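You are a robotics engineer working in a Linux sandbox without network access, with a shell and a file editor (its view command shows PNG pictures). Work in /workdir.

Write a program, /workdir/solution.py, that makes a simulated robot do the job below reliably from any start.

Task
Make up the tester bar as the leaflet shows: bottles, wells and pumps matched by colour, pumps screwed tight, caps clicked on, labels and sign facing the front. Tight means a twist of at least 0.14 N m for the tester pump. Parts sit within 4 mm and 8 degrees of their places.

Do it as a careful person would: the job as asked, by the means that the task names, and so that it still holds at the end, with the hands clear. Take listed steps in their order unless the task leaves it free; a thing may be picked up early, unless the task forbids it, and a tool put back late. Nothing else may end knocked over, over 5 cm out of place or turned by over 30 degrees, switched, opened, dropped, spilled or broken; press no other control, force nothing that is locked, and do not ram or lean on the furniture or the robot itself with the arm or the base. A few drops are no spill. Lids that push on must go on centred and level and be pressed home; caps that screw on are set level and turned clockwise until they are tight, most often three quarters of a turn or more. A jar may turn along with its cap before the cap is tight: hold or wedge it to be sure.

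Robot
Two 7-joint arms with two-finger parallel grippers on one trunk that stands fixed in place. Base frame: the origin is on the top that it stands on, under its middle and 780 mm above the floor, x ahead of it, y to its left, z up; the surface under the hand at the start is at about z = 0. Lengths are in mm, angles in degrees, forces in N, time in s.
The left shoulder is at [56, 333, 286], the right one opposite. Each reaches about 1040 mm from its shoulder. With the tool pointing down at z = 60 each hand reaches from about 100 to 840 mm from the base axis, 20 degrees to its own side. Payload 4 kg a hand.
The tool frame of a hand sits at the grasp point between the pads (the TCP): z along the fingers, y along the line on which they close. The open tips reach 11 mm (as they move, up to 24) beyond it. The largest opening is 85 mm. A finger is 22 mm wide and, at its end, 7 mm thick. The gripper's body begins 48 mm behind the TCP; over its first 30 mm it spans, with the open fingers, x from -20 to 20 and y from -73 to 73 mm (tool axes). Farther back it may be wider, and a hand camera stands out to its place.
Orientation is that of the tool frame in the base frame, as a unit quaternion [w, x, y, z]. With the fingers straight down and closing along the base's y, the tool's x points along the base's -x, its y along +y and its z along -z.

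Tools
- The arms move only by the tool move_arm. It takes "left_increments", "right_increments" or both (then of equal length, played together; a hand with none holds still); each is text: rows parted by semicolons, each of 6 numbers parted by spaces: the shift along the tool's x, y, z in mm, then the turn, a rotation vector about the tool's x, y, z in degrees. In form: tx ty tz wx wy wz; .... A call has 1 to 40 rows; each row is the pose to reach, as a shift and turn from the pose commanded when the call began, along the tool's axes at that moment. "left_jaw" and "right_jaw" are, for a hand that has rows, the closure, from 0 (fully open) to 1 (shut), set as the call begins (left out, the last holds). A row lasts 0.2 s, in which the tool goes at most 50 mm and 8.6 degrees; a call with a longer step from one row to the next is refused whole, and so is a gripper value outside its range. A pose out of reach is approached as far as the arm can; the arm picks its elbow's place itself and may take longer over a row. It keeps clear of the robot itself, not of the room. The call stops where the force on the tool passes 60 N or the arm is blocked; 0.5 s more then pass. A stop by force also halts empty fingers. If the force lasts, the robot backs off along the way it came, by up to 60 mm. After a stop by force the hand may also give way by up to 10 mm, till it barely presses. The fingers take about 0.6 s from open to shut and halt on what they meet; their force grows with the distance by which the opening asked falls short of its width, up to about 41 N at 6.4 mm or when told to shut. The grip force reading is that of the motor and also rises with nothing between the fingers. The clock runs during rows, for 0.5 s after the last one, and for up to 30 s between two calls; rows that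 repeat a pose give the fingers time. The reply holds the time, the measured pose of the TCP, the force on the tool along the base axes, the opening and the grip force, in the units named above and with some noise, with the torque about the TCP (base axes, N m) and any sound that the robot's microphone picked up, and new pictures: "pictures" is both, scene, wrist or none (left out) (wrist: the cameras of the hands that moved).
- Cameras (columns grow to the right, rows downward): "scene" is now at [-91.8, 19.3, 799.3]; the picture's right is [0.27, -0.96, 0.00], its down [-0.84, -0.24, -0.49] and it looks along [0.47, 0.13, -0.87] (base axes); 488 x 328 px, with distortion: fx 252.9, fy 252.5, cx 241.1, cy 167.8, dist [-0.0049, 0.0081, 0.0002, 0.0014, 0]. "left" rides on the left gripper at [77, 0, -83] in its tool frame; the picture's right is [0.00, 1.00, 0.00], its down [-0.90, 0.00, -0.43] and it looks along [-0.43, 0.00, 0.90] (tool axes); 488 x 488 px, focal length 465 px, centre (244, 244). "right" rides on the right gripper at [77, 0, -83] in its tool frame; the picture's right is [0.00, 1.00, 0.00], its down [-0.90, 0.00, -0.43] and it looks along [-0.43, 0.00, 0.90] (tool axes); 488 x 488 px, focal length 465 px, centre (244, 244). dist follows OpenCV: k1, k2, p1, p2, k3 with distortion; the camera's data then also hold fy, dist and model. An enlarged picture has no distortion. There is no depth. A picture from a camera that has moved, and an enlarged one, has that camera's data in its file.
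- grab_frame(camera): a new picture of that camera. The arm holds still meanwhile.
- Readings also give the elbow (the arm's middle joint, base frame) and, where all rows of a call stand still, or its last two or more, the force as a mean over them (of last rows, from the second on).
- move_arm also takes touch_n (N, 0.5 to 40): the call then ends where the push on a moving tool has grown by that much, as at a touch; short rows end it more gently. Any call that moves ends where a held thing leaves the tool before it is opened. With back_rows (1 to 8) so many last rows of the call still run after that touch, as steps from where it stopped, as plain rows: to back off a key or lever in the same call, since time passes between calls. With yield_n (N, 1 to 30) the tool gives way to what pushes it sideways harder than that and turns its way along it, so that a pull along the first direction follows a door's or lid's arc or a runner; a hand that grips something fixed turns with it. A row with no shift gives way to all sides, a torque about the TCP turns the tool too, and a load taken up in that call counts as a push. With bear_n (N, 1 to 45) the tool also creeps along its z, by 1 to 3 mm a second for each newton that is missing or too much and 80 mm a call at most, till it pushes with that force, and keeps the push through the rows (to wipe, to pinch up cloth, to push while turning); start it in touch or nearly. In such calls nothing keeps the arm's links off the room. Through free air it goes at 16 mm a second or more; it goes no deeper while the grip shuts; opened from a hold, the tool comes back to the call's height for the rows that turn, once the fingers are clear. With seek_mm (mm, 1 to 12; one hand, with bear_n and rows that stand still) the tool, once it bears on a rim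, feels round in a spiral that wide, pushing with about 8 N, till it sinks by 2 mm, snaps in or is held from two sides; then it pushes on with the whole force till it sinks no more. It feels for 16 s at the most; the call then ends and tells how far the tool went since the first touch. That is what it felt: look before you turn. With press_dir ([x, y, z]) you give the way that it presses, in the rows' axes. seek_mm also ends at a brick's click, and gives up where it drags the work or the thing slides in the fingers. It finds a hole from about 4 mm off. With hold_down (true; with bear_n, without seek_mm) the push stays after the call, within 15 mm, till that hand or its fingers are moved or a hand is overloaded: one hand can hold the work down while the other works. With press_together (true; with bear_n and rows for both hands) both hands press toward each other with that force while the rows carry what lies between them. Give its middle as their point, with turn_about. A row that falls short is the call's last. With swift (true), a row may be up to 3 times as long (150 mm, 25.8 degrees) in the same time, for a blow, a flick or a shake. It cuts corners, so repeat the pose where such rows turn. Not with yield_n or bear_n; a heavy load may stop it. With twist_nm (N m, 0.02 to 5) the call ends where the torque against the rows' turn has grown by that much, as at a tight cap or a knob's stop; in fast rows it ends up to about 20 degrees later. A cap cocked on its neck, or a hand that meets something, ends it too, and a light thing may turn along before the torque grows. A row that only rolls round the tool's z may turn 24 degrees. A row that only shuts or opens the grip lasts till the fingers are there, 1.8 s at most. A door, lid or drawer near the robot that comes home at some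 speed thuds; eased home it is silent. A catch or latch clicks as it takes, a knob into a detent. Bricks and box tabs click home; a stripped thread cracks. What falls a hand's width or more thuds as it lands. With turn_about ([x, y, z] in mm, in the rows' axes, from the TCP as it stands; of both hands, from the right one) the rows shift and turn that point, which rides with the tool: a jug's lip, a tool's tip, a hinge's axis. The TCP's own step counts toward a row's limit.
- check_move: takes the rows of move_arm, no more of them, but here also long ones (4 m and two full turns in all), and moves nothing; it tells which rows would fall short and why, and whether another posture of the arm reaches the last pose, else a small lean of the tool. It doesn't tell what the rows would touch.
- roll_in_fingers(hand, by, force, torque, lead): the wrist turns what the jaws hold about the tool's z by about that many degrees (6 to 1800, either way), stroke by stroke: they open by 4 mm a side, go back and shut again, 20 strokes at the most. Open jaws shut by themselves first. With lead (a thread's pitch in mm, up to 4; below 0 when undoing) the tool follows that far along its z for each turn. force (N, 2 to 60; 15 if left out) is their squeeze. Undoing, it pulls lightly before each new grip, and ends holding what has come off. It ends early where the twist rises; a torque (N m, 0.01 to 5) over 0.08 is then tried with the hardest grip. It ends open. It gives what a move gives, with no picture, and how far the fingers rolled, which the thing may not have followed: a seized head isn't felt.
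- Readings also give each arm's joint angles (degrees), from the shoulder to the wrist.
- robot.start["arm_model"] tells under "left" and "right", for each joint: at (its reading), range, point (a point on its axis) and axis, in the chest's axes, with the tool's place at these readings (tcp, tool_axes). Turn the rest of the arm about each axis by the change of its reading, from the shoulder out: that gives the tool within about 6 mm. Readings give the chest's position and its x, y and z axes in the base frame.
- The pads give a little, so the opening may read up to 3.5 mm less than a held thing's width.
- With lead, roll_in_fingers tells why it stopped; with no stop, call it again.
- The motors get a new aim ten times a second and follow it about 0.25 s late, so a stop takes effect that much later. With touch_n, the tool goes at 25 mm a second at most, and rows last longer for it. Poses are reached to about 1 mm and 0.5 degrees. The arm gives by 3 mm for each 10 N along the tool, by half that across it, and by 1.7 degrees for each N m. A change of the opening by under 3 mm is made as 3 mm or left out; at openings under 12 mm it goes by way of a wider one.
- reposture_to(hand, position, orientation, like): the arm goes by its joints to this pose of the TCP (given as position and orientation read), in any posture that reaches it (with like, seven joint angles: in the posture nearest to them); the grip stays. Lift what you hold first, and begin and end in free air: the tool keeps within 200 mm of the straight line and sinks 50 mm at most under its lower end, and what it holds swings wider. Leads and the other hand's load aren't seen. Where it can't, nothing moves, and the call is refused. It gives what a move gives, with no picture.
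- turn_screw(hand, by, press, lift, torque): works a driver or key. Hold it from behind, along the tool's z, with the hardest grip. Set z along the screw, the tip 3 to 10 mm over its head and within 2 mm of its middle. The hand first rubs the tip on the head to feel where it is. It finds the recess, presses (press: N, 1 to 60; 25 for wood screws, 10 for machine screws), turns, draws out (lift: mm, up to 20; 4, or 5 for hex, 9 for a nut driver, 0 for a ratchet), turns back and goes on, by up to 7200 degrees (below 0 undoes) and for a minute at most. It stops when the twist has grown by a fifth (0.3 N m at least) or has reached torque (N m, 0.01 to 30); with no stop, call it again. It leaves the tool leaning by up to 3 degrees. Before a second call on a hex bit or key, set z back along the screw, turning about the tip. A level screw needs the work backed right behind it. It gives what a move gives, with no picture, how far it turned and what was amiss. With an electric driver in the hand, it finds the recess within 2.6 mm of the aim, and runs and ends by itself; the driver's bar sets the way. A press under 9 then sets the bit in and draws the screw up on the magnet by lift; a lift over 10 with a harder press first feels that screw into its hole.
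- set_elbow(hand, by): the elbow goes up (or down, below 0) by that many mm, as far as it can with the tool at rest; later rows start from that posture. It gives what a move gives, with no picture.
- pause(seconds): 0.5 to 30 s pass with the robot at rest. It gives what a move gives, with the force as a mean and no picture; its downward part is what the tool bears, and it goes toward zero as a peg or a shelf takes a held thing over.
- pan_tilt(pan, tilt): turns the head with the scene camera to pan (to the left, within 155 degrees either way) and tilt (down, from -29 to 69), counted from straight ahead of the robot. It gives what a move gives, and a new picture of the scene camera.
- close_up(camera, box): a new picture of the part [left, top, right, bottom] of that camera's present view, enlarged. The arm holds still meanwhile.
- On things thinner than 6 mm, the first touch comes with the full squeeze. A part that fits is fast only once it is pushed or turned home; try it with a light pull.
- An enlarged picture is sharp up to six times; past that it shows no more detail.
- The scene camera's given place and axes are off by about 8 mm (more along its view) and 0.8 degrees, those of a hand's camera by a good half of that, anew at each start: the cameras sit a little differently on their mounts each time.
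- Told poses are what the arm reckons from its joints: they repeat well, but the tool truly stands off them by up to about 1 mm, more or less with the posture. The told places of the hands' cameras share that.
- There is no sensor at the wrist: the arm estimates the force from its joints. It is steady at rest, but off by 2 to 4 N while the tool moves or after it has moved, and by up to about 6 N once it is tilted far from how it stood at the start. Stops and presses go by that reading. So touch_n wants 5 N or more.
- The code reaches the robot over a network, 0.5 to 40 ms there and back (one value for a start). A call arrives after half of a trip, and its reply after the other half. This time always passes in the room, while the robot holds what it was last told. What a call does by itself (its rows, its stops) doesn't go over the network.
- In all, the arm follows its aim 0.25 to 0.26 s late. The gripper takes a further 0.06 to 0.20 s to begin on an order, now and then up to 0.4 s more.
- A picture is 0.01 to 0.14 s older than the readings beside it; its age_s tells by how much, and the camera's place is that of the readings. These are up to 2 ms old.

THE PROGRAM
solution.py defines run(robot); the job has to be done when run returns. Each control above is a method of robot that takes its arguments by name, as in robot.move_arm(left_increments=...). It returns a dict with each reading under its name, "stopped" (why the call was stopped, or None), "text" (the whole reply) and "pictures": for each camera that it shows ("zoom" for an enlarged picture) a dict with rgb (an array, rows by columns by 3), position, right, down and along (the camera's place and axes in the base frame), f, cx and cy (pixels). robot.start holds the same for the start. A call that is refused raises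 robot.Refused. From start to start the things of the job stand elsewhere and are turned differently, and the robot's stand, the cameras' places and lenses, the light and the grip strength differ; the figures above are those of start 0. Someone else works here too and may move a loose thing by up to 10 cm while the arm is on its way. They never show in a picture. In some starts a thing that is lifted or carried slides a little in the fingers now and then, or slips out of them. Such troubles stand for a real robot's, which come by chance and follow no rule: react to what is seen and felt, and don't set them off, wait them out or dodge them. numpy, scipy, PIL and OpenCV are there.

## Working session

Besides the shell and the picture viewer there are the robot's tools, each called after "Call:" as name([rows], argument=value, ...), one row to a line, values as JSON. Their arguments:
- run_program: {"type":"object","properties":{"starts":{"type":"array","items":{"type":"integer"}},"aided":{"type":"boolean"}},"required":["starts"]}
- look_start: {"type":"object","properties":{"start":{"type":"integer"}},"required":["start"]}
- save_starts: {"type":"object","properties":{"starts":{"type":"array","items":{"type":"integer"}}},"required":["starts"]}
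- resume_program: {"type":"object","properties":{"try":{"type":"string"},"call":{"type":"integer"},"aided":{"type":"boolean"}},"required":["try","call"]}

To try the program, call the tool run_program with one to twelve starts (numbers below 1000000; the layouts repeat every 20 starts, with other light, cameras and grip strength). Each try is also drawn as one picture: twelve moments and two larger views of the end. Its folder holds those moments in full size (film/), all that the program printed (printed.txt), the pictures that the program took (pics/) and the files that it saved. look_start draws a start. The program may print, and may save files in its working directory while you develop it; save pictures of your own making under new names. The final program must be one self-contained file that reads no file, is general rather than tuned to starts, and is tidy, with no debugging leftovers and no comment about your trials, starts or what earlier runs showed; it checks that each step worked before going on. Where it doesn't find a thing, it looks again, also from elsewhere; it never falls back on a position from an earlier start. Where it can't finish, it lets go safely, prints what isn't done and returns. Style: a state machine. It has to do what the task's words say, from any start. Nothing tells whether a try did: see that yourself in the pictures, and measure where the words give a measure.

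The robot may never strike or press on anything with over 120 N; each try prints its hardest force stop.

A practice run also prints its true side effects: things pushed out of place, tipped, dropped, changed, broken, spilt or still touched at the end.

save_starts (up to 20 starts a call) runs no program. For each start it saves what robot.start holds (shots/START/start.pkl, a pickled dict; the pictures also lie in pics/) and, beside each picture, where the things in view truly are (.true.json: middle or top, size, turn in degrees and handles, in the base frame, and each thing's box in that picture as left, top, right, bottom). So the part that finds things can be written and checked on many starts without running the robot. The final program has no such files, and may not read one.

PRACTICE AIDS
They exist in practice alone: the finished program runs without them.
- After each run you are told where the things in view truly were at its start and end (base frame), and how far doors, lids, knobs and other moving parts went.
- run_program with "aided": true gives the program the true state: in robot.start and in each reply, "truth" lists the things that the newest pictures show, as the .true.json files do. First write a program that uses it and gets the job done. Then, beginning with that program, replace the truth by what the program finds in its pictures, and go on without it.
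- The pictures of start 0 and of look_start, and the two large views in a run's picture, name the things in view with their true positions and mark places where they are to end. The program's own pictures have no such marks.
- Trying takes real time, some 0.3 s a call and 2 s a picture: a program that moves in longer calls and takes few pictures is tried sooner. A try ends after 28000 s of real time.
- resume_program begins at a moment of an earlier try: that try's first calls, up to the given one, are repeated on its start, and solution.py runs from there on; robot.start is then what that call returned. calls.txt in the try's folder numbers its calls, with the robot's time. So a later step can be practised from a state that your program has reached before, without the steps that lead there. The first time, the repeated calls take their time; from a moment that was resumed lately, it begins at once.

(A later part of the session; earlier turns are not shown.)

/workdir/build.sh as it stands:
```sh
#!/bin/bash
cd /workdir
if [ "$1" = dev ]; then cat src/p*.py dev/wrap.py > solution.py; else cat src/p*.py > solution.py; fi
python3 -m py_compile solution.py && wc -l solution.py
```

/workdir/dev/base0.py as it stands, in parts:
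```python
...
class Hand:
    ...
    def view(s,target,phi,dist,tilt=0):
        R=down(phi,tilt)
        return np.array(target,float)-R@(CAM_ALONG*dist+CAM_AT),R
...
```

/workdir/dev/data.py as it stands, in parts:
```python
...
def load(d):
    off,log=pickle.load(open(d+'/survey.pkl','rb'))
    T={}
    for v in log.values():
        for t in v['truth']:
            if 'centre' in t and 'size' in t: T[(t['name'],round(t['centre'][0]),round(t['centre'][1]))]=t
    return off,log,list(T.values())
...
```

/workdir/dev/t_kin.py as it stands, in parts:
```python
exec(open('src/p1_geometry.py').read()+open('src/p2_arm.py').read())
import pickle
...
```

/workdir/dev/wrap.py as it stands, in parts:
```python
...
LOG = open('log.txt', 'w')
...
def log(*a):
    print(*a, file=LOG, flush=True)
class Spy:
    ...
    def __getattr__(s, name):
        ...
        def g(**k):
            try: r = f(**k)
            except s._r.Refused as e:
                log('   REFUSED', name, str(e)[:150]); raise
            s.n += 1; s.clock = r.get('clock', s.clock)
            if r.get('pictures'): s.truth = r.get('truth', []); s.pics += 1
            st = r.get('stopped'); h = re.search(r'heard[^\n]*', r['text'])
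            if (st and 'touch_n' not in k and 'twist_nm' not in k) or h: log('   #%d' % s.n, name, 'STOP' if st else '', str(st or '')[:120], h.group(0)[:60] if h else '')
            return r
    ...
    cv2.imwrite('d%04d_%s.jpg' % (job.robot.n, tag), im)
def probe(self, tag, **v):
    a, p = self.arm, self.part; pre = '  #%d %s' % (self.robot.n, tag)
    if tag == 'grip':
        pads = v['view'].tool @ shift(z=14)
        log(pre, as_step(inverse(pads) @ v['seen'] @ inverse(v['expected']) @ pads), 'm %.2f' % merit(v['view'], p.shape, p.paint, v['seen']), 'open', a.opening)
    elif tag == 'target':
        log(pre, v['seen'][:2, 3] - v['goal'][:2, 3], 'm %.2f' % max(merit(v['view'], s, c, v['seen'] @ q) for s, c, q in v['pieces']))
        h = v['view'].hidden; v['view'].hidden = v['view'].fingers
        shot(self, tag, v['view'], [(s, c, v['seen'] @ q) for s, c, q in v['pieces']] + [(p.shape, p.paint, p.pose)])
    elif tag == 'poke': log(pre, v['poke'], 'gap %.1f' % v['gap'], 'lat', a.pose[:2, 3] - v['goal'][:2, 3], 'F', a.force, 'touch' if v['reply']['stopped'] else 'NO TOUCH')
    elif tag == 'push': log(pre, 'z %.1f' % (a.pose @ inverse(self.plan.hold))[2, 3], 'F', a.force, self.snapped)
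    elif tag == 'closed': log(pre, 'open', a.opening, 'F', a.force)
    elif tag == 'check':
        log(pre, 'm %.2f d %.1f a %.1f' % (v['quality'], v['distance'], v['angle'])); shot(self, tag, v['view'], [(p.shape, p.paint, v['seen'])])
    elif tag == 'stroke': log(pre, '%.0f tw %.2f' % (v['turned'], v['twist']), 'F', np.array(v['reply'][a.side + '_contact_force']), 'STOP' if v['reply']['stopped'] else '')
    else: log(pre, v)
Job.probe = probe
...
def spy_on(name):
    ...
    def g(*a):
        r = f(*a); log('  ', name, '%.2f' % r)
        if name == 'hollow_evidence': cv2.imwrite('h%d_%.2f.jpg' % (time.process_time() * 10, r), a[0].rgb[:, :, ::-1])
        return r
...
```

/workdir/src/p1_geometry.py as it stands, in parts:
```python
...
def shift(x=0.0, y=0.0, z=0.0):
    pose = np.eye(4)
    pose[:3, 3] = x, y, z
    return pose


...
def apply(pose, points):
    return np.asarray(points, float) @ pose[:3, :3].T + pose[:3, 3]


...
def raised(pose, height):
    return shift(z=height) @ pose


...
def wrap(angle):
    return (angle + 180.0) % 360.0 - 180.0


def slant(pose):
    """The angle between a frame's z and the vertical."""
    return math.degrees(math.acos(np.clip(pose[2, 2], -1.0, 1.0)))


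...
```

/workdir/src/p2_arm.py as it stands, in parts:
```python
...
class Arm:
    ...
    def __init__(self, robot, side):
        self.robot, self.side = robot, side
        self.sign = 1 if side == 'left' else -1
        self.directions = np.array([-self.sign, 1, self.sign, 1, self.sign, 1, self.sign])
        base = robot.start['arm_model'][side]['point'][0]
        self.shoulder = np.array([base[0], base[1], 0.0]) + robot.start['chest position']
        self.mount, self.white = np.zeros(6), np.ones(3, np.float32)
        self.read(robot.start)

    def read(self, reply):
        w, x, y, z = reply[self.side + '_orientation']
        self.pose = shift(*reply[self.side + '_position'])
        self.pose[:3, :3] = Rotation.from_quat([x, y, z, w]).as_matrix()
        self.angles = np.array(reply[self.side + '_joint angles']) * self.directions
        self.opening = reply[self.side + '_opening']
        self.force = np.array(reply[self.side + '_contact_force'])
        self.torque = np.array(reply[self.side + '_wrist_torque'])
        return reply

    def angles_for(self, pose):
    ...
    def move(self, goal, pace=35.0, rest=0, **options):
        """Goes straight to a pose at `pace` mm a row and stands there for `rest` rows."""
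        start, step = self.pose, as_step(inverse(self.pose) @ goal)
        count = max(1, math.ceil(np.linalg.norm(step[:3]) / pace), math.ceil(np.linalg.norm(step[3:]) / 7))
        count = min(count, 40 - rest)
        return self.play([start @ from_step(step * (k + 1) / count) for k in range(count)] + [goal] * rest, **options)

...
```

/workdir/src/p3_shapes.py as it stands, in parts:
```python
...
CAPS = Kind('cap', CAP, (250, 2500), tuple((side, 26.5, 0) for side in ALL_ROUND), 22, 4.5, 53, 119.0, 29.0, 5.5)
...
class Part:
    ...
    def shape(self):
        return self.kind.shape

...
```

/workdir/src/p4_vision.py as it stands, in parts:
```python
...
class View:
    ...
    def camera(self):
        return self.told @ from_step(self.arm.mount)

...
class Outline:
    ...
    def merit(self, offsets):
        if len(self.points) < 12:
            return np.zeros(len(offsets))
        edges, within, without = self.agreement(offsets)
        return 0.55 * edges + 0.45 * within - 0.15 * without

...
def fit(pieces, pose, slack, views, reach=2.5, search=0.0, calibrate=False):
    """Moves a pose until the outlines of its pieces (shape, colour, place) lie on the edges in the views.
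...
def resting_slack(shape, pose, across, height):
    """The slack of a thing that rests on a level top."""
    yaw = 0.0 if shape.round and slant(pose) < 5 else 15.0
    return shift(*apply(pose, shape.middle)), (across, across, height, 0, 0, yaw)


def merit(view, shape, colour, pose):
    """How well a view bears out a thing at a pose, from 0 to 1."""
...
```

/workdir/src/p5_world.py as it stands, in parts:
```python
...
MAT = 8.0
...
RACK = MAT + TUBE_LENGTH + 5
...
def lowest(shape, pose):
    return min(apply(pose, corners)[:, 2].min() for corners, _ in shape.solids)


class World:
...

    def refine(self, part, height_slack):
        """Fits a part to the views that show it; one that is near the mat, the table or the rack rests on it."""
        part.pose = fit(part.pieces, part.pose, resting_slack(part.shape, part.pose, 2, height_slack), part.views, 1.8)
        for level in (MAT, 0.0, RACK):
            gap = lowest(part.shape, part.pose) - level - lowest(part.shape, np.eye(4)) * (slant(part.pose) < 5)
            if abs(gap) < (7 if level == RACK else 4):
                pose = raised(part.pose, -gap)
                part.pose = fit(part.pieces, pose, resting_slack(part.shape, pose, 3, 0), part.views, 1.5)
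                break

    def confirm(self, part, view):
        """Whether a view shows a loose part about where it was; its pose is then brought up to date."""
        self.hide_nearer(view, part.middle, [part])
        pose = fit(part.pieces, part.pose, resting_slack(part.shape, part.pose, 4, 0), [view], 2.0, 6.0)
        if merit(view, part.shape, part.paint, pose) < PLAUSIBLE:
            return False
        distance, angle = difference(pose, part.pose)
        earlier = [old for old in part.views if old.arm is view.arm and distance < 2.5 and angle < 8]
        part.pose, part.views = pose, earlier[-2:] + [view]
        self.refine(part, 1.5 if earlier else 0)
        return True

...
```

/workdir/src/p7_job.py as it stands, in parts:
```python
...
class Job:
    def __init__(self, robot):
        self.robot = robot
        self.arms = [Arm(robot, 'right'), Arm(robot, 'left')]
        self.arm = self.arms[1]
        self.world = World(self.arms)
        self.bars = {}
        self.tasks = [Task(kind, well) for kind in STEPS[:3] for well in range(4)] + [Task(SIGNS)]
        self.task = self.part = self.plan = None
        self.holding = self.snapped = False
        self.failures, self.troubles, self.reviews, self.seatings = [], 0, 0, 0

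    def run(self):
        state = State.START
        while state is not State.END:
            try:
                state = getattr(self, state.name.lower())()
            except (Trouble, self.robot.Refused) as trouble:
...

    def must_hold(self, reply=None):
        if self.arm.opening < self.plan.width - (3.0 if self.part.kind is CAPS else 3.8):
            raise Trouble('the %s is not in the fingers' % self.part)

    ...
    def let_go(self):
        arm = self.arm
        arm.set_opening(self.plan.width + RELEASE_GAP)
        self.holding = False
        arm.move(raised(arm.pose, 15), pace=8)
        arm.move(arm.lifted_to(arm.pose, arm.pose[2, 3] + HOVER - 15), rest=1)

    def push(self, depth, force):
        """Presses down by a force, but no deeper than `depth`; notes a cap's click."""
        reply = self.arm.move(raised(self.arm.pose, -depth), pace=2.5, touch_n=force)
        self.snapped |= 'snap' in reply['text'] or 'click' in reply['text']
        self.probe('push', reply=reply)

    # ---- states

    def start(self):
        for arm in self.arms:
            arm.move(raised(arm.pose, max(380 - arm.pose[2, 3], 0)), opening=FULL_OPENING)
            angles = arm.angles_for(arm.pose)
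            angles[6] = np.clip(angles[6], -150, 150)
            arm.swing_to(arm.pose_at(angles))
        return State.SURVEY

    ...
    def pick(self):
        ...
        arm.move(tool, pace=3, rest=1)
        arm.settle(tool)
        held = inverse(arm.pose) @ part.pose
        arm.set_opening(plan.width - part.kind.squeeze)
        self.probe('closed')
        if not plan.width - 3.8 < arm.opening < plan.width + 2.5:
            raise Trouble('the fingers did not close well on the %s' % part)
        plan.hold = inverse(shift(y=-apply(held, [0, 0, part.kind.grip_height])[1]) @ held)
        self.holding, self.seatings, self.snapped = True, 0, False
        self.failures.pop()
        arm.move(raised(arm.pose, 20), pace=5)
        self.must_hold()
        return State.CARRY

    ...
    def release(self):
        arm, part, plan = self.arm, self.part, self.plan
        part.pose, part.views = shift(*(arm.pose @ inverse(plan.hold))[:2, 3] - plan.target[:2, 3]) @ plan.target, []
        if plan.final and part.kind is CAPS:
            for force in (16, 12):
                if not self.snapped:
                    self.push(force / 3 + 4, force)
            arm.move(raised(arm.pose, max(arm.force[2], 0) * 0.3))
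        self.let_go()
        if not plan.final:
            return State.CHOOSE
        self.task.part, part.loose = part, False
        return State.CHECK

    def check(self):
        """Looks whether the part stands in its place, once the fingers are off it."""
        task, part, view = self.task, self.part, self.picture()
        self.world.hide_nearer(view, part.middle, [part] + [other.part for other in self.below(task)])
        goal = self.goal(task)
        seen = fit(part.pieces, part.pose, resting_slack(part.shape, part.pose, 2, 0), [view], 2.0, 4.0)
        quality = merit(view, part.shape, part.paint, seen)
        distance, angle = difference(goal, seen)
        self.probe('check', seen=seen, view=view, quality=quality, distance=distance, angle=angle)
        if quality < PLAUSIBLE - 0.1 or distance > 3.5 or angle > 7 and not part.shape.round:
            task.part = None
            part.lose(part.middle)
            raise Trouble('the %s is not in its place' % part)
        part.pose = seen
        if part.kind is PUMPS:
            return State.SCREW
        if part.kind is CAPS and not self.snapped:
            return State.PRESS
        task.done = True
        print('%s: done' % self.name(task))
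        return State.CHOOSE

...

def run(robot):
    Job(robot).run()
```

View /tmp/m.png

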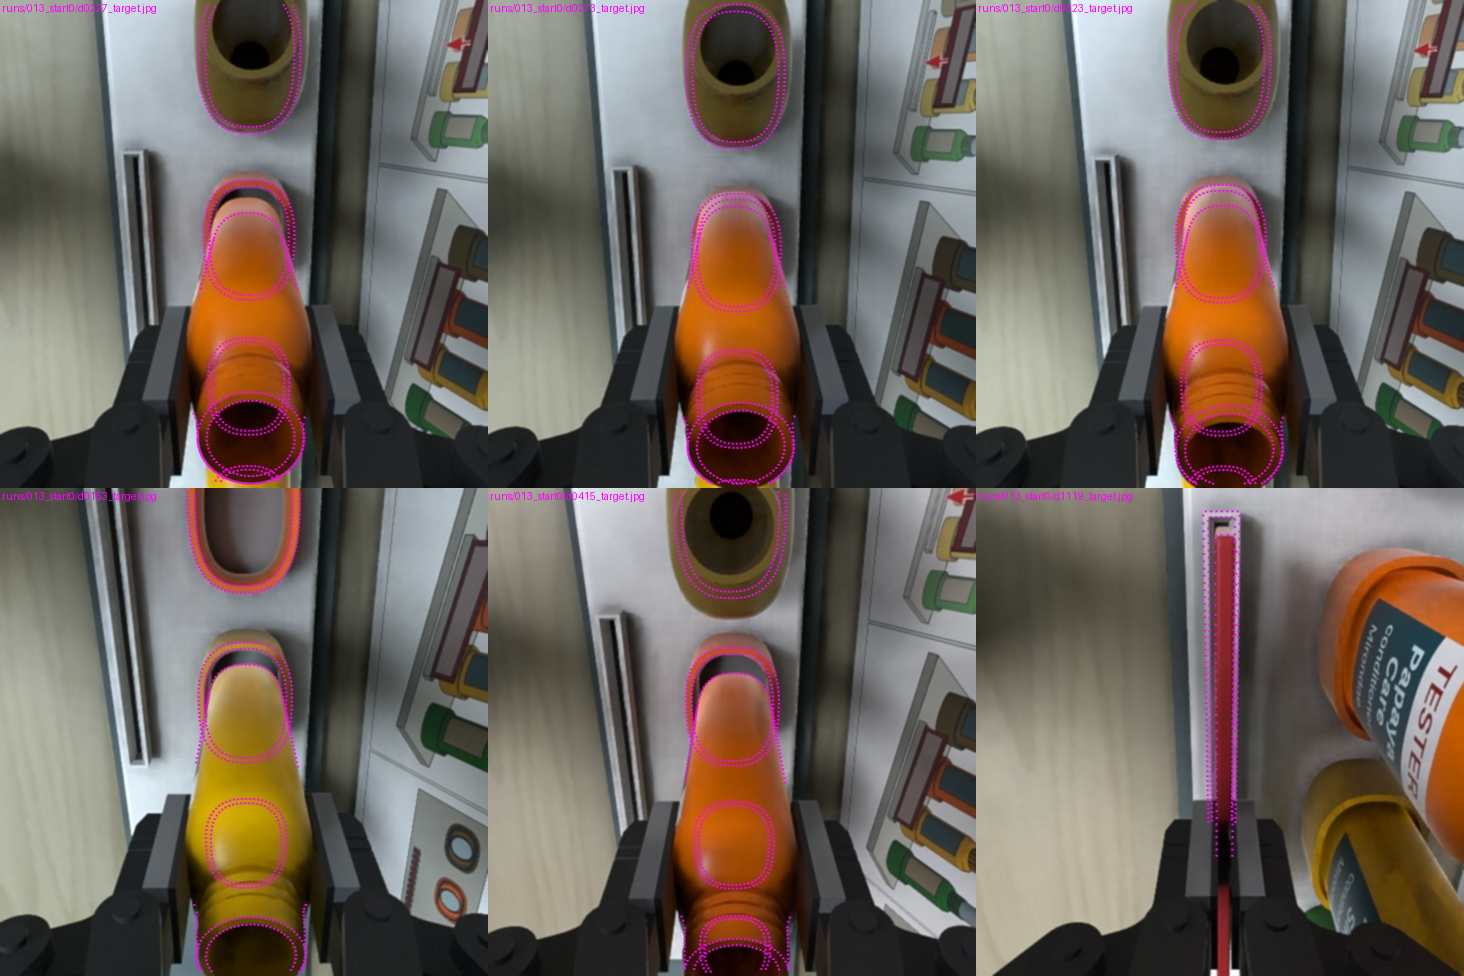

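```bash
cd /workdir && cat > dev/ed.py <<'EOF'
def sub(path, old, new):
    path = '/workdir/' + path
    s = open(path).read(); assert s.count(old) == 1, (path, old[:80], s.count(old)); open(path, 'w').write(s.replace(old, new))
def between(path, start, end, new):
    path = '/workdir/' + path
    s = open(path).read(); assert s.count(start) == 1, (path, start, s.count(start))
    i = s.index(start); j = s.index(end, i + 1); open(path, 'w').write(s[:i] + new + s[j:])
EOF
python3 - <<'EOF'
exec(open('dev/ed.py').read())
sub('src/p2_arm.py', "        self.read(robot.start)\n", "        self.snapped = False\n        self.read(robot.start)\n")
sub('src/p2_arm.py', "        self.torque = np.array(reply[self.side + '_wrist_torque'])\n", "        self.torque = np.array(reply[self.side + '_wrist_torque'])\n        self.snapped |= 'snap' in reply.get('text', '')\n")
between('src/p5_world.py', "    def refine(", "    def confirm(", '''    def refine(self, part, height_slack):
        """Fits a part to the views that show it; one that is near the mat, the table or the rack rests on it."""
        free = fit(part.pieces, part.pose, resting_slack(part.shape, part.pose, 2, height_slack), part.views, 1.8)
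        foot = free[2, 3] if slant(free) < 5 else lowest(part.shape, free)
        ray = apply(free, part.shape.middle) - part.views[-1].camera[:3, 3]
        options = []
        for level, bonus in ((MAT, 0.03), (0.0, 0.0), (RACK, 0.0)):
            if abs(level - foot) < 11:
                pose = shift(*ray * (level - foot) / ray[2]) @ free
                pose = fit(part.pieces, pose, resting_slack(part.shape, pose, 3, 0), part.views, 1.8)
                options.append((bonus + np.mean([merit(view, part.shape, part.paint, pose) for view in part.views]), pose))
        part.pose = max(options, key=lambda option: option[0], default=(0, free))[1]

''')
J = 'src/p7_job.py'
sub(J, "        self.holding = self.snapped = False\n", "        self.holding = False\n")
between(J, "    def push(", "    # ---- states", '''    def push(self, forces):
        """Presses down on a cap, each time harder, until it is heard to click."""
        for force in forces:
            if not self.arm.snapped:
                reply = self.arm.move(raised(self.arm.pose, -5 - 0.35 * force), pace=2, touch_n=force)
                self.probe('push', reply=reply, force=force)

''')
sub(J, "self.holding, self.seatings, self.snapped = True, 0, False", "self.holding, self.seatings, arm.snapped = True, 0, False")
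sub(J, "            self.snapped |= 'snap' in reply['text']\n", "")
sub(J, '''            for force in (16, 12):
                if not self.snapped:
                    self.push(force / 3 + 4, force)
            arm.move(raised(arm.pose, max(arm.force[2], 0) * 0.3))
''', '''            self.push((20, 28))
''')
sub(J, "if part.kind is CAPS and not self.snapped:", "if part.kind is CAPS and not self.arm.snapped:")
sub(J, '''        self.snapped = False
        for force in (20, 20):
            if not self.snapped:
                self.push(force / 3 + 4, force)
        depth = arm.pose[2, 3] - tool[2, 3]
        arm.move(raised(tool, 40), pace=10)
        if not self.snapped and depth > 2.5:
''', '''        arm.snapped = False
        self.push((30, 40))
        arm.move(raised(tool, 40), pace=10)
        if not arm.snapped:
''')
sub(J, "def must_hold(self, reply=None):", "def must_hold(self):")
W = 'dev/wrap.py'
sub(W, "'F', a.force, self.snapped)", "v['force'], 'F', a.force, a.snapped)")
sub(W, "'m %.2f' % merit(v['view'], p.shape, p.paint, v['seen']), 'open', a.opening)", """'m %.2f' % merit(v['view'], p.shape, p.paint, v['seen']), 'open', a.opening, true_of(self, p, v['expected'], pads))
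        keep(self, tag, v['view'], kind=p.kind.name, colour=p.colour, expected=v['expected'], seen=v['seen'], goal=self.plan.target.copy(), final=self.plan.final)""")
sub(W, "def probe(self, tag, **v):", '''def keep(job, tag, view, **more):
    a = view.arm
    with open('data.pkl', 'ab') as f:
        pickle.dump(dict(tag=tag, n=job.robot.n, png=cv2.imencode('.png', job.robot.last_pic['rgb'])[1], pic={k: x for k, x in job.robot.last_pic.items() if k != 'rgb'}, side=a.side,
                         pose=view.tool, opening=a.opening, mount=a.mount.copy(), white=a.white.copy(), truth=job.robot.truth, **more), f)
NAMES = dict(bottle='tester bottle', pump='tester pump', cap='dust cap', sign='tester sign')
def true_of(job, p, pose, frame):
    mid = apply(pose, [0, 0, dict(bottle=58, pump=-19.2, cap=17, sign=21)[p.kind.name]])
    ts = [t for t in job.robot.truth or [] if t['name'] == NAMES[p.kind.name]]
    if not ts: return ''
    t = min(ts, key=lambda t: np.linalg.norm(t['centre'] - mid))
    return 'TRUE %s tilt %s' % ((t['centre'] - mid) @ frame[:3, :3], t['tilt'])
def probe(self, tag, **v):''')
sub(W, "s.truth = r.get('truth', []); s.pics += 1", "s.truth = r.get('truth', []); s.pics += 1; s.last_pic = list(r['pictures'].values())[0]")
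sub(W, "cv2.imwrite('h%d_%.2f.jpg' % (time.process_time() * 10, r), a[0].rgb[:, :, ::-1])", "cv2.imwrite('h%d_%.2f.jpg' % (time.process_time() * 10, r), a[0].rgb[:, :, ::-1].astype(np.uint8))")
sub(W, "    else: log(pre, v)", "    elif tag != 'text': log(pre, v)")
sub(W, "str(st or '')[:120]", "str(st or '')[:70] if 'touch_n' not in k else ''")
sub(W, "def run(robot):", "def print(*a, file=None, **k):\n    __builtins__['print'](*a, file=LOG, flush=True) if isinstance(__builtins__, dict) else __builtins__.print(*a, file=LOG, flush=True)\ndef run(robot):")
EOF
grep -n "snapped" src/*.py dev/wrap.py | cut -c1-150; python3 -c "
import pickle; s=pickle.load(open('shots/0/start.pkl','rb')); print(s.keys())"; ./build.sh dev; python3 -c "
import os; os.chdir('/tmp'); import sys; sys.path.insert(0,'/workdir'); import solution; solution.log('x'); print(open('/tmp/log.txt').read())"
```

```text
src/p2_arm.py:48:        self.snapped = False
src/p2_arm.py:59:        self.snapped |= 'snap' in reply.get('text', '')
src/p7_job.py:283:            if not self.arm.snapped:
src/p7_job.py:367:        self.holding, self.seatings, arm.snapped = True, 0, False
src/p7_job.py:447:        if part.kind is CAPS and not self.arm.snapped:
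src/p7_job.py:513:        arm.snapped = False
src/p7_job.py:516:        if not arm.snapped:
dev/wrap.py:54:    elif tag == 'push': log(pre, 'z %.1f' % (a.pose @ inverse(self.plan.hold))[2, 3], v['force'], 'F', a.force, a.snapped)
dict_keys(['stopped', 'text', 'clock', 'left_position', 'left_orientation', 'left_contact_force', 'left_wrist_torque', 'left_opening', 'left_grip_force', 'left_joint angles', 'left_elbow', 'right_position', 'right_orientation', 'right_contact_force', 'right_wrist_torque', 'right_opening', 'right_grip_force', 'right_joint angles', 'right_elbow', 'chest position', 'chest axes', 'head pan, tilt', 'pictures', 'arm_model'])
1763 solution.py
x
```

Call:
run_program(starts=[1,3,8,11], aided=true)

```text
start 1: the program ran to its end; ended at 1452 s after 1049 calls; force stops 0; side effects: none; picture: runs/014_start1/film.png
truly, at the start (base frame, mm): tester bottle middle [335.0, 615.0, 66.0], turned -82.0 degrees; tester bottle middle [429.0, 618.0, 66.0], turned 64.0 degrees; tester bottle middle [340.0, 525.0, 66.0], turned -70.0 degrees; tester bottle middle [415.0, 522.0, 66.0], turned -96.0 degrees; tester sign middle [245.0, 575.0, 29.0], turned -90.0 degrees; tester pump middle [440.0, -171.0, 79.0], turned -90.0 degrees; dust cap middle [217.0, -168.0, 25.0], turned 180.0 degrees; tester pump middle [370.0, -171.0, 79.0], turned -90.0 degrees; dust cap middle [221.0, -249.0, 21.0], turned 97.0 degrees; tester pump middle [440.0, -241.0, 79.0], turned -90.0 degrees; dust cap middle [281.0, -168.0, 25.0], turned 180.0 degrees; tester pump middle [370.0, -241.0, 79.0], turned -90.0 degrees; dust cap middle [281.0, -240.0, 25.0], turned 180.0 degrees; lab beaker middle [395.0, 725.0, 48.0], turned 180.0 degrees; flip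 lid middle [655.0, -9.0, 265.0], turned to -0.0 degrees (shut 0.0, open 165.0); flip lid middle [655.0, -107.0, 270.0], turned to -0.0 degrees (shut 0.0, open 165.0)
truly, at the end (base frame, mm): tester bottle middle [260.0, 387.0, 82.0], turned -93.0 degrees; tester bottle middle [261.0, 308.0, 82.0], turned -91.0 degrees; tester bottle middle [295.0, 470.0, 32.0], turned -24.0 degrees; tester bottle middle [259.0, 153.0, 82.0], turned -91.0 degrees; tester sign middle [205.0, 269.0, 45.0], turned -90.0 degrees; tester pump middle [260.0, 387.0, 107.0], turned 146.0 degrees; dust cap middle [260.0, 387.0, 160.0], turned 0.0 degrees; tester pump middle [261.0, 308.0, 107.0], turned 59.0 degrees; dust cap middle [259.0, 153.0, 160.0], turned -114.0 degrees; tester pump middle [440.0, -241.0, 79.0], turned -90.0 degrees; dust cap middle [261.0, 308.0, 160.0], turned 102.0 degrees; tester pump middle [259.0, 153.0, 107.0], turned -132.0 degrees; dust cap middle [322.0, -196.0, 21.0], turned 115.0 degrees; hair towel middle [72.0, 878.0, 29.0], its own corners [[171.0, 935.0, 3.0], [51.0, 852.0, 5.0], [-33.0, 941.0, 3.0], [194.0, 868.0, 9.0]], 19% lying open; lab beaker middle [395.0, 725.0, 48.0], turned 180.0 degrees
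truly, parts that move: flip lid turns from 0 (shut) to 165 (open) degrees: -0 at the start, -0 to -0 on the way, -0 at the end; flip lid turns from 0 (shut) to 165 (open) degrees: -0 at the start, -0 to -0 on the way, -0 at the end; flip lid turns from 0 (shut) to 165 (open) degrees: -0 at the start, -0 to -0 on the way, -0 at the end; flip lid turns from 0 (shut) to 165 (open) degrees: -0 at the start, -0 to -0 on the way, -0 at the end; price checker switch slides from 0 (shut) to 14 (open) mm: 0 at the start, 0 to 0 on the way, 0 at the end; flip lid turns from 0 (shut) to 165 (open) degrees: -0 at the start, -0 to -0 on the way, -0 at the end; ticket printer switch slides from 0 (shut) to 14 (open) mm: 0 at the start, 0 to 0 on the way, 0 at the end; kitchen scale tare button slides from 0 (shut) to 2 (open) mm: -0 at the start, -0 to -0 on the way, -0 at the end

start 3: the program ran to its end; ended at 1667 s after 1149 calls; force stops 0; side effects: none; picture: runs/014_start3/film.png
truly, at the start (base frame, mm): tester bottle middle [335.0, 615.0, 66.0], turned -82.0 degrees; tester bottle middle [413.0, 610.0, 66.0], turned -104.0 degrees; tester bottle middle [340.0, 525.0, 66.0], turned -70.0 degrees; tester bottle middle [403.0, 537.0, 66.0], turned 176.0 degrees; tester sign middle [245.0, 575.0, 29.0], turned -90.0 degrees; tester pump middle [440.0, -171.0, 79.0], turned -90.0 degrees; dust cap middle [209.0, -158.0, 21.0], turned 36.0 degrees; tester pump middle [370.0, -171.0, 79.0], turned -90.0 degrees; dust cap middle [217.0, -240.0, 25.0], turned 180.0 degrees; tester pump middle [440.0, -241.0, 79.0], turned -90.0 degrees; dust cap middle [281.0, -151.0, 21.0], turned 61.0 degrees; tester pump middle [370.0, -241.0, 79.0], turned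 -90.0 degrees; dust cap middle [281.0, -240.0, 25.0], turned 180.0 degrees; lab beaker middle [395.0, 725.0, 48.0], turned -180.0 degrees; flip lid middle [655.0, -107.0, 270.0], turned to -0.0 degrees (shut 0.0, open 165.0); conditioner bottle middle [588.0, 145.0, 161.0], turned -95.0 degrees
truly, at the end (base frame, mm): tester bottle middle [260.0, 386.0, 82.0], turned -93.0 degrees; tester bottle middle [260.0, 309.0, 82.0], turned -93.0 degrees; tester bottle middle [260.0, 230.0, 82.0], turned -93.0 degrees; tester bottle middle [260.0, 153.0, 82.0], turned -93.0 degrees; tester sign middle [205.0, 270.0, 45.0], turned -90.0 degrees; tester pump middle [260.0, 386.0, 107.0], turned 154.0 degrees; dust cap middle [260.0, 230.0, 160.0], turned -92.0 degrees; tester pump middle [260.0, 309.0, 107.0], turned -174.0 degrees; dust cap middle [260.0, 386.0, 160.0], turned -125.0 degrees; tester pump middle [260.0, 230.0, 107.0], turned -133.0 degrees; dust cap middle [279.0, -150.0, 21.0], turned 150.0 degrees; tester pump middle [260.0, 153.0, 107.0], turned 150.0 degrees; dust cap middle [260.0, 309.0, 160.0], turned 154.0 degrees; hair towel middle [72.0, 878.0, 29.0], its own corners [[170.0, 935.0, 3.0], [51.0, 852.0, 5.0], [-33.0, 941.0, 3.0], [194.0, 868.0, 9.0]], 19% lying open; lab beaker middle [395.0, 725.0, 48.0], turned -180.0 degrees
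truly, parts that move: flip lid turns from 0 (shut) to 165 (open) degrees: -0 at the start, -0 to -0 on the way, -0 at the end; flip lid turns from 0 (shut) to 165 (open) degrees: -0 at the start, -0 to -0 on the way, -0 at the end; flip lid turns from 0 (shut) to 165 (open) degrees: -0 at the start, -0 to -0 on the way, -0 at the end; price checker switch slides from 0 (shut) to 14 (open) mm: 0 at the start, 0 to 0 on the way, 0 at the end; ticket printer switch slides from 0 (shut) to 14 (open) mm: 0 at the start, 0 to 0 on the way, 0 at the end; print key slides from 0 (shut) to 4 (open) mm: -0 at the start, -0 to -0 on the way, -0 at the end; kitchen scale tare button slides from 0 (shut) to 2 (open) mm: -0 at the start, -0 to -0 on the way, -0 at the end; roll cover turns from 0 (shut) to 110 (open) degrees: -0 at the start, -0 to -0 on the way, -0 at the end

start 8: the program ran to its end; ended at 1315 s after 993 calls; force stops 1, the hardest at 74 N; side effects: none; picture: runs/014_start8/film.png
truly, at the start (base frame, mm): tester bottle middle [272.0, 605.0, 66.0], turned -171.0 degrees; tester bottle middle [381.0, 607.0, 66.0], turned 21.0 degrees; tester bottle middle [290.0, 525.0, 66.0], turned -70.0 degrees; tester bottle middle [365.0, 522.0, 66.0], turned -96.0 degrees; tester sign middle [195.0, 575.0, 29.0], turned -90.0 degrees; tester pump middle [390.0, -171.0, 79.0], turned -90.0 degrees; dust cap middle [167.0, -168.0, 25.0], turned 180.0 degrees; tester pump middle [320.0, -171.0, 79.0], turned -90.0 degrees; dust cap middle [167.0, -240.0, 25.0], turned 180.0 degrees; tester pump middle [390.0, -241.0, 79.0], turned -90.0 degrees; dust cap middle [231.0, -168.0, 25.0], turned 180.0 degrees; tester pump middle [320.0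, -241.0, 79.0], turned -90.0 degrees; dust cap middle [246.0, -247.0, 21.0], turned -148.0 degrees; flip lid middle [605.0, 65.0, 265.0], turned to -0.0 degrees (shut 0.0, open 165.0); flip lid middle [605.0, -107.0, 270.0], turned to -0.0 degrees (shut 0.0, open 165.0); conditioner bottle middle [530.0, 142.0, 161.0], turned -90.0 degrees
truly, at the end (base frame, mm): tester bottle middle [210.0, 387.0, 82.0], turned -93.0 degrees; tester bottle middle [381.0, 607.0, 66.0], turned 21.0 degrees; tester bottle middle [290.0, 525.0, 66.0], turned -70.0 degrees; tester bottle middle [365.0, 522.0, 66.0], turned -96.0 degrees; tester sign middle [195.0, 575.0, 29.0], turned -90.0 degrees; tester pump middle [210.0, 387.0, 107.0], turned -174.0 degrees; dust cap middle [210.0, 387.0, 160.0], turned 65.0 degrees; tester pump middle [320.0, -171.0, 79.0], turned -90.0 degrees; dust cap middle [167.0, -240.0, 25.0], turned 180.0 degrees; tester pump middle [390.0, -241.0, 79.0], turned -90.0 degrees; dust cap middle [231.0, -168.0, 25.0], turned 180.0 degrees; tester pump middle [320.0, -241.0, 79.0], turned -90.0 degrees; dust cap middle [244.0, -245.0, 21.0], turned 123.0 degrees; lab beaker middle [345.0, 725.0, 48.0], turned 180.0 degrees; hair towel middle [22.0, 878.0, 29.0], its own corners [[121.0, 935.0, 3.0], [1.0, 852.0, 5.0], [-83.0, 941.0, 3.0], [144.0, 868.0, 9.0]], 19% lying open; conditioner bottle middle [531.0, 584.0, 161.0], turned -94.0 degrees
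truly, parts that move: flip lid turns from 0 (shut) to 165 (open) degrees: -0 at the start, -0 to -0 on the way, -0 at the end; flip lid turns from 0 (shut) to 165 (open) degrees: -0 at the start, -0 to -0 on the way, -0 at the end; flip lid turns from 0 (shut) to 165 (open) degrees: -0 at the start, -0 to -0 on the way, -0 at the end; price checker switch slides from 0 (shut) to 14 (open) mm: 0 at the start, 0 to 0 on the way, 0 at the end; ticket printer switch slides from 0 (shut) to 14 (open) mm: 0 at the start, 0 to 0 on the way, 0 at the end; roll cover turns from 0 (shut) to 110 (open) degrees: -0 at the start, -0 to -0 on the way, -0 at the end; flip lid turns from 0 (shut) to 165 (open) degrees: 0 at the start, 0 to 0 on the way, -0 at the end

start 11: the program ran to its end; ended at 1780 s after 1271 calls; force stops 0; side effects: none; picture: runs/014_start11/film.png
truly, at the start (base frame, mm): tester bottle middle [335.0, 615.0, 66.0], turned -82.0 degrees; tester bottle middle [413.0, 610.0, 66.0], turned -104.0 degrees; tester bottle middle [340.0, 511.0, 66.0], turned 6.0 degrees; tester bottle middle [415.0, 522.0, 66.0], turned -96.0 degrees; tester sign middle [245.0, 575.0, 29.0], turned -90.0 degrees; tester pump middle [440.0, -171.0, 79.0], turned -90.0 degrees; dust cap middle [218.0, -153.0, 21.0], turned 142.0 degrees; tester pump middle [370.0, -171.0, 79.0], turned -90.0 degrees; dust cap middle [233.0, -233.0, 21.0], turned -127.0 degrees; tester pump middle [440.0, -241.0, 79.0], turned -90.0 degrees; dust cap middle [282.0, -157.0, 21.0], turned -90.0 degrees; tester pump middle [370.0, -241.0, 79.0], turned -90.0 degrees; dust cap middle [292.0, -245.0, 21.0], turned 97.0 degrees; conditioner bottle middle [589.0,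 498.0, 161.0], turned -91.0 degrees; conditioner bottle middle [577.0, 581.0, 161.0], turned -90.0 degrees; conditioner bottle middle [577.0, 409.0, 161.0], turned -90.0 degrees
truly, at the end (base frame, mm): tester bottle middle [261.0, 387.0, 82.0], turned -92.0 degrees; tester bottle middle [261.0, 308.0, 82.0], turned -93.0 degrees; tester bottle middle [260.0, 231.0, 82.0], turned -93.0 degrees; tester bottle middle [472.0, 583.0, 24.0], turned -26.0 degrees; tester sign middle [205.0, 271.0, 45.0], turned -90.0 degrees; tester pump middle [261.0, 387.0, 107.0], turned -95.0 degrees; dust cap middle [261.0, 387.0, 160.0], turned 106.0 degrees; tester pump middle [261.0, 308.0, 107.0], turned 84.0 degrees; dust cap middle [260.0, 231.0, 160.0], turned -128.0 degrees; tester pump middle [260.0, 231.0, 107.0], turned -133.0 degrees; dust cap middle [261.0, 308.0, 160.0], turned -101.0 degrees; tester pump middle [370.0, -241.0, 79.0], turned -90.0 degrees; dust cap middle [289.0, -245.0, 21.0], turned -173.0 degrees; hair towel middle [72.0, 878.0, 29.0], its own corners [[171.0, 935.0, 3.0], [51.0, 852.0, 5.0], [-33.0, 941.0, 3.0], [194.0, 868.0, 9.0]], 19% lying open; lab beaker middle [395.0, 725.0, 48.0], turned 180.0 degrees
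truly, parts that move: flip lid turns from 0 (shut) to 165 (open) degrees: -0 at the start, -0 to -0 on the way, -0 at the end; flip lid turns from 0 (shut) to 165 (open) degrees: -0 at the start, -0 to -0 on the way, -0 at the end; flip lid turns from 0 (shut) to 165 (open) degrees: -0 at the start, -0 to -0 on the way, -0 at the end; flip lid turns from 0 (shut) to 165 (open) degrees: -0 at the start, -0 to -0 on the way, -0 at the end; price checker switch slides from 0 (shut) to 14 (open) mm: 0 at the start, 0 to 0 on the way, 0 at the end; flip lid turns from 0 (shut) to 165 (open) degrees: -0 at the start, -0 to -0 on the way, -0 at the end; ticket printer switch slides from 0 (shut) to 14 (open) mm: 0 at the start, 0 to 0 on the way, 0 at the end; print key slides from 0 (shut) to 4 (open) mm: -0 at the start, -0 to -0 on the way, -0 at the end
```

```bash
cd /workdir && cat > dev/lg.sh <<'EOF'
#!/bin/bash
# brief log: lg.sh RUN [from] [to]
grep -vE "stroke|closed|SCREW|: done|RECOVER|^[a-z]+: |target |check |hollow_ev|print_ev" /workdir/runs/$1/log.txt | sed -E 's/ cpu=[0-9]+//; s/ t=[0-9]+//; s/ F \[[^]]*\]//; s/ lat \[[^]]*\]//; s/ +/ /g; s/move_arm //' | cut -c1-150 | sed -n "${2:-5},${3:-999}p"
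EOF
chmod +x dev/lg.sh; dev/lg.sh 014_start1
```

```text
 brown bottle [335.4 615.6 66. ] | orange bottle [429.2 618.1 66. ] | yellow bottle [339.7 525.8 66. ] | green bottle [414.5 522.2 66. ] | brown pump 
#101 PICK left brown bottle at [336.4 615. 66. ] slant 0 w32 cost 6 lean 8/8 side 100/90 final well 0
 #119 grip [ 1.2 -1. -0.1 -0.6 5.2 1.5] m 0.56 open 30.7 TRUE [ 1.5 -0.3 0.2] tilt 2
 #122 grip [-2.3 -0.1 0.5 0. -2.9 -2.2] m 0.69 open 30.7 TRUE [-1.9 0.9 0.3] tilt 3
 #125 grip [-0.2 -0.1 0.4 -0. 0.1 -0.2] m 0.63 open 30.7 TRUE [ 1.8 0.8 -0.7] tilt 0
 #131 poke (0, 0) gap 0.0 touch
#155 PICK left green bottle at [415.3 521.5 66. ] slant 0 w32 cost 6 lean 8/8 side 81/90 final well 3
 #175 grip [-3.8 -1.1 2.7 -0.8 -1.6 -0.5] m 0.73 open 30.7 TRUE [ 0.4 0.4 -0.2] tilt 1
 #178 grip [ 0.4 -0.2 -0.4 -0.2 0.1 -0.6] m 0.75 open 30.7 TRUE [ 5.6 0.8 -3.6] tilt 2
 #180 poke (0, 0) gap 23.7 touch
 #185 poke (0, 0) gap 23.2 touch
 #190 poke (1.2, 0) gap 23.4 touch
 #195 poke (-1.2, 0) gap 23.3 touch
 #200 poke (0, 1.2) gap 23.0 touch
 #203 poke (0, -1.2) gap 23.0 touch
 #208 poke (2.4, 0) gap 23.2 touch
 #213 poke (-2.4, 0) gap 22.6 touch
 #217 grip [-1. -0.2 0.2 0.1 2.5 -0.6] m 0.75 open 30.7 TRUE [ 6.5 0.9 -3.2] tilt 4
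 #225 poke (0, 0) gap 23.6 touch
 #228 poke (0, 0) gap 23.5 touch
 #233 poke (1.2, 0) gap 23.7 touch
 #238 poke (-1.2, 0) gap 23.4 touch
 #243 poke (0, 1.2) gap 23.5 touch
 #248 poke (0, -1.2) gap 23.5 touch
 #253 poke (2.4, 0) gap 23.6 touch
 #258 poke (-2.4, 0) gap 23.2 touch
 #262 grip [-1.3 0. 0.8 0. 3.3 -0.4] m 0.77 open 30.7 TRUE [ 6.4 0.9 -2.4] tilt 5
 #265 grip [ 0. -0. 0.3 -0. -0.2 0.1] m 0.79 open 30.7 TRUE [ 6.4 1. -3.3] tilt 2
 #273 poke (0, 0) gap 23.3 touch
 #277 poke (0, 0) gap 23.2 touch
 #282 poke (1.2, 0) gap 23.3 touch
 #287 poke (-1.2, 0) gap 23.0 touch
 #292 poke (0, 1.2) gap 23.1 touch
 #297 poke (0, -1.2) gap 19.0 touch
 #300 poke (2.4, 0) gap 18.8 touch
 #305 poke (-2.4, 0) gap 18.1 touch
TROUBLE #306 seat the green bottle does not go into its place
#336 PICK left green bottle at [244.6 2.7 66. ] slant 0 w32 cost 0 lean 0/0 side -89/-90 final well 3
 #354 grip [-0.9 -0.4 0.4 -0.5 0.1 0.6] m 0.72 open 30.7 TRUE [ 0.7 -0.3 0.1] tilt 0
 #361 poke (0, 0) gap 0.2 touch
#373 PICK left orange bottle at [428.7 617.7 66. ] slant 0 w32 cost 10 lean 8/8 side -117/90 final well 1
 #392 grip [-0. -0.9 0.7 -0.2 0.2 -1.2] m 0.67 open 30.7 TRUE [ 1.8 -0.5 0.3] tilt 0
 #400 poke (0, 0) gap 0.3 touch
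TROUBLE #411 choose no bottle can be got for its place
TROUBLE #416 choose no bottle can be got for its place
#423 PICK left green pump at [ 368.3 -240.1 121. ] slant 0 w30 cost 3 lean 0/0 side -40/100 final well 3
 #442 grip [ 1.3 -0.8 -0.1 -0.4 -0.6 0. ] m 0.67 open 29.4 TRUE [1.6 0.3 0.6] tilt 0
 #448 grip [ 0.6 -0.5 -0.2 -0.3 0. -0. ] m 0.71 open 29.4 TRUE [0.4 0.5 0. ] tilt 0
 #454 poke (0, 0) gap 9.3 touch
 #459 poke (0, 0) gap 0.4 touch
#518 PICK left orange pump at [ 367.7 -170. 121. ] slant 0 w30 cost 5 lean 0/0 side 0/-40 final well 1
 #538 grip [ 0.3 -0.6 -0.3 -0.1 -0.6 -0. ] m 0.74 open 30.1 TRUE [ 0.5 -0.7 0.5] tilt 0
 #544 grip [ 0.2 -0.5 -0.6 -0. -0.1 -0. ] m 0.74 open 30.1 TRUE [1.5 0.2 0.5] tilt 0
 #547 poke (0, 0) gap 0.4 touch
#613 PICK left brown pump at [ 439. -170.2 121. ] slant 0 w30 cost 5 lean 0/0 side -120/-60 final well 0
 #632 grip [-0.4 -0.3 -0.1 -0.3 -0.4 0. ] m 0.72 open 29.4 TRUE [0.4 0.3 0.2] tilt 0
 #638 grip [ 0.1 -0.2 -0.1 -0.1 0.1 -0. ] m 0.72 open 29.4 TRUE [1. 0.9 0.2] tilt 1
 #643 poke (0, 0) gap 9.4 touch
 #645 poke (0, 0) gap 9.3 touch
 #650 poke (1.2, 0) gap 0.3 touch
#739 PICK left blue cap at [ 216.9 -168.1 25. ] slant 0 w26 cost 2 lean 0/0 side 180/-0 final well 0
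 #758 grip [-0.2 -0.7 -1.2 0.3 -2.2 0. ] m 0.63 open 25.9 TRUE [ 0.6 -0.7 0.3] tilt 0
 #766 poke (0, 0) gap 2.0 touch
 #767 STOP heard: snap
 #767 push z 143.5 20 True
#779 PICK left blue cap at [ 280.8 -168. 25. ] slant 0 w26 cost 4 lean 0/0 side -20/-100 final well 1
 #798 grip [-0.2 -0.3 -0.5 0. -0.8 -0. ] m 0.71 open 25.9 TRUE [ 0.6 -0.1 -0.2] tilt 0
 #806 poke (0, 0) gap 2.3 touch
 #807 STOP heard: snap
 #807 push z 142.0 20 True
#819 PICK left blue cap at [ 281.1 -240. 25. ] slant 0 w26 cost 15 lean 0/0 side 20/100 final well 3
 #834 reposture_to STOP stopped (left hand): the held thing left the tool; the commanded pose heard: thud
TROUBLE #834 carry the left arm was stopped on its way (stopped (left hand): the held thing left the tool; the commanded pose is now the measured one)
#873 PICK left blue cap at [ 216.3 -248.5 21.3] slant 90 w26 cost 36 lean 0/0 side -83/180 STAGE well 3
 #890 grip [ 0.8 -0.3 -0.9 0. -3.1 0. ] m 0.77 open 25.9 TRUE [ 1.3 -0.4 -0.7] tilt 92
 #895 poke (0, 0) gap 0.5 touch
#918 PICK left blue cap at [245. -8.2 21.2] slant 90 w26 cost 21 lean 37/53 side 179/60 final well 3
 REFUSED reposture_to it found no way there; nothing moved
 #940 grip [-1.1 -0.9 -0. 0.1 -1.8 0. ] m 0.56 open 25.9 TRUE [ 0.5 -0.2 -1.4] tilt 1
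 #948 poke (0, 0) gap 0.5 touch
 #949 STOP heard: snap
 #949 push z 141.9 20 True
#970 PICK left red sign at [248.3 572.3 29. ] slant 0 w4 cost 29 lean 0/0 side -90/-90 STAGE well None
 #990 grip [ 0.9 -0.2 -4.4 0. 1.1 0.1] m 0.77 open 3.8 TRUE [ 3.9 -0.4 -7.7] tilt 0
 #993 grip [ 0.5 -0.2 -2.4 0. -0.3 0. ] m 0.83 open 3.8 TRUE [ 2.3 0.3 -3.9] tilt 1
 #998 poke (0, 0) gap -2.9 touch
#1007 PICK right red sign at [244.2 -10.7 29. ] slant 0 w4 cost 18 lean 8/8 side 89/90 final well None
 #1030 grip [-0.6 -0.1 1.7 0. -2.1 0.4] m 0.84 open 3.8 TRUE [-0.6 -0.6 0.1] tilt 1
 #1038 poke (0, 0) gap 0.8 touch
#1043 REVIEW 
#1043 FINISH 
Not done: bottle of the yellow well, pump of the yellow well, cap of the yellow well
END calls 1048 pics 112 ['bottle of the yellow well', 'pump of the yellow well', 'cap of the yellow well']
```

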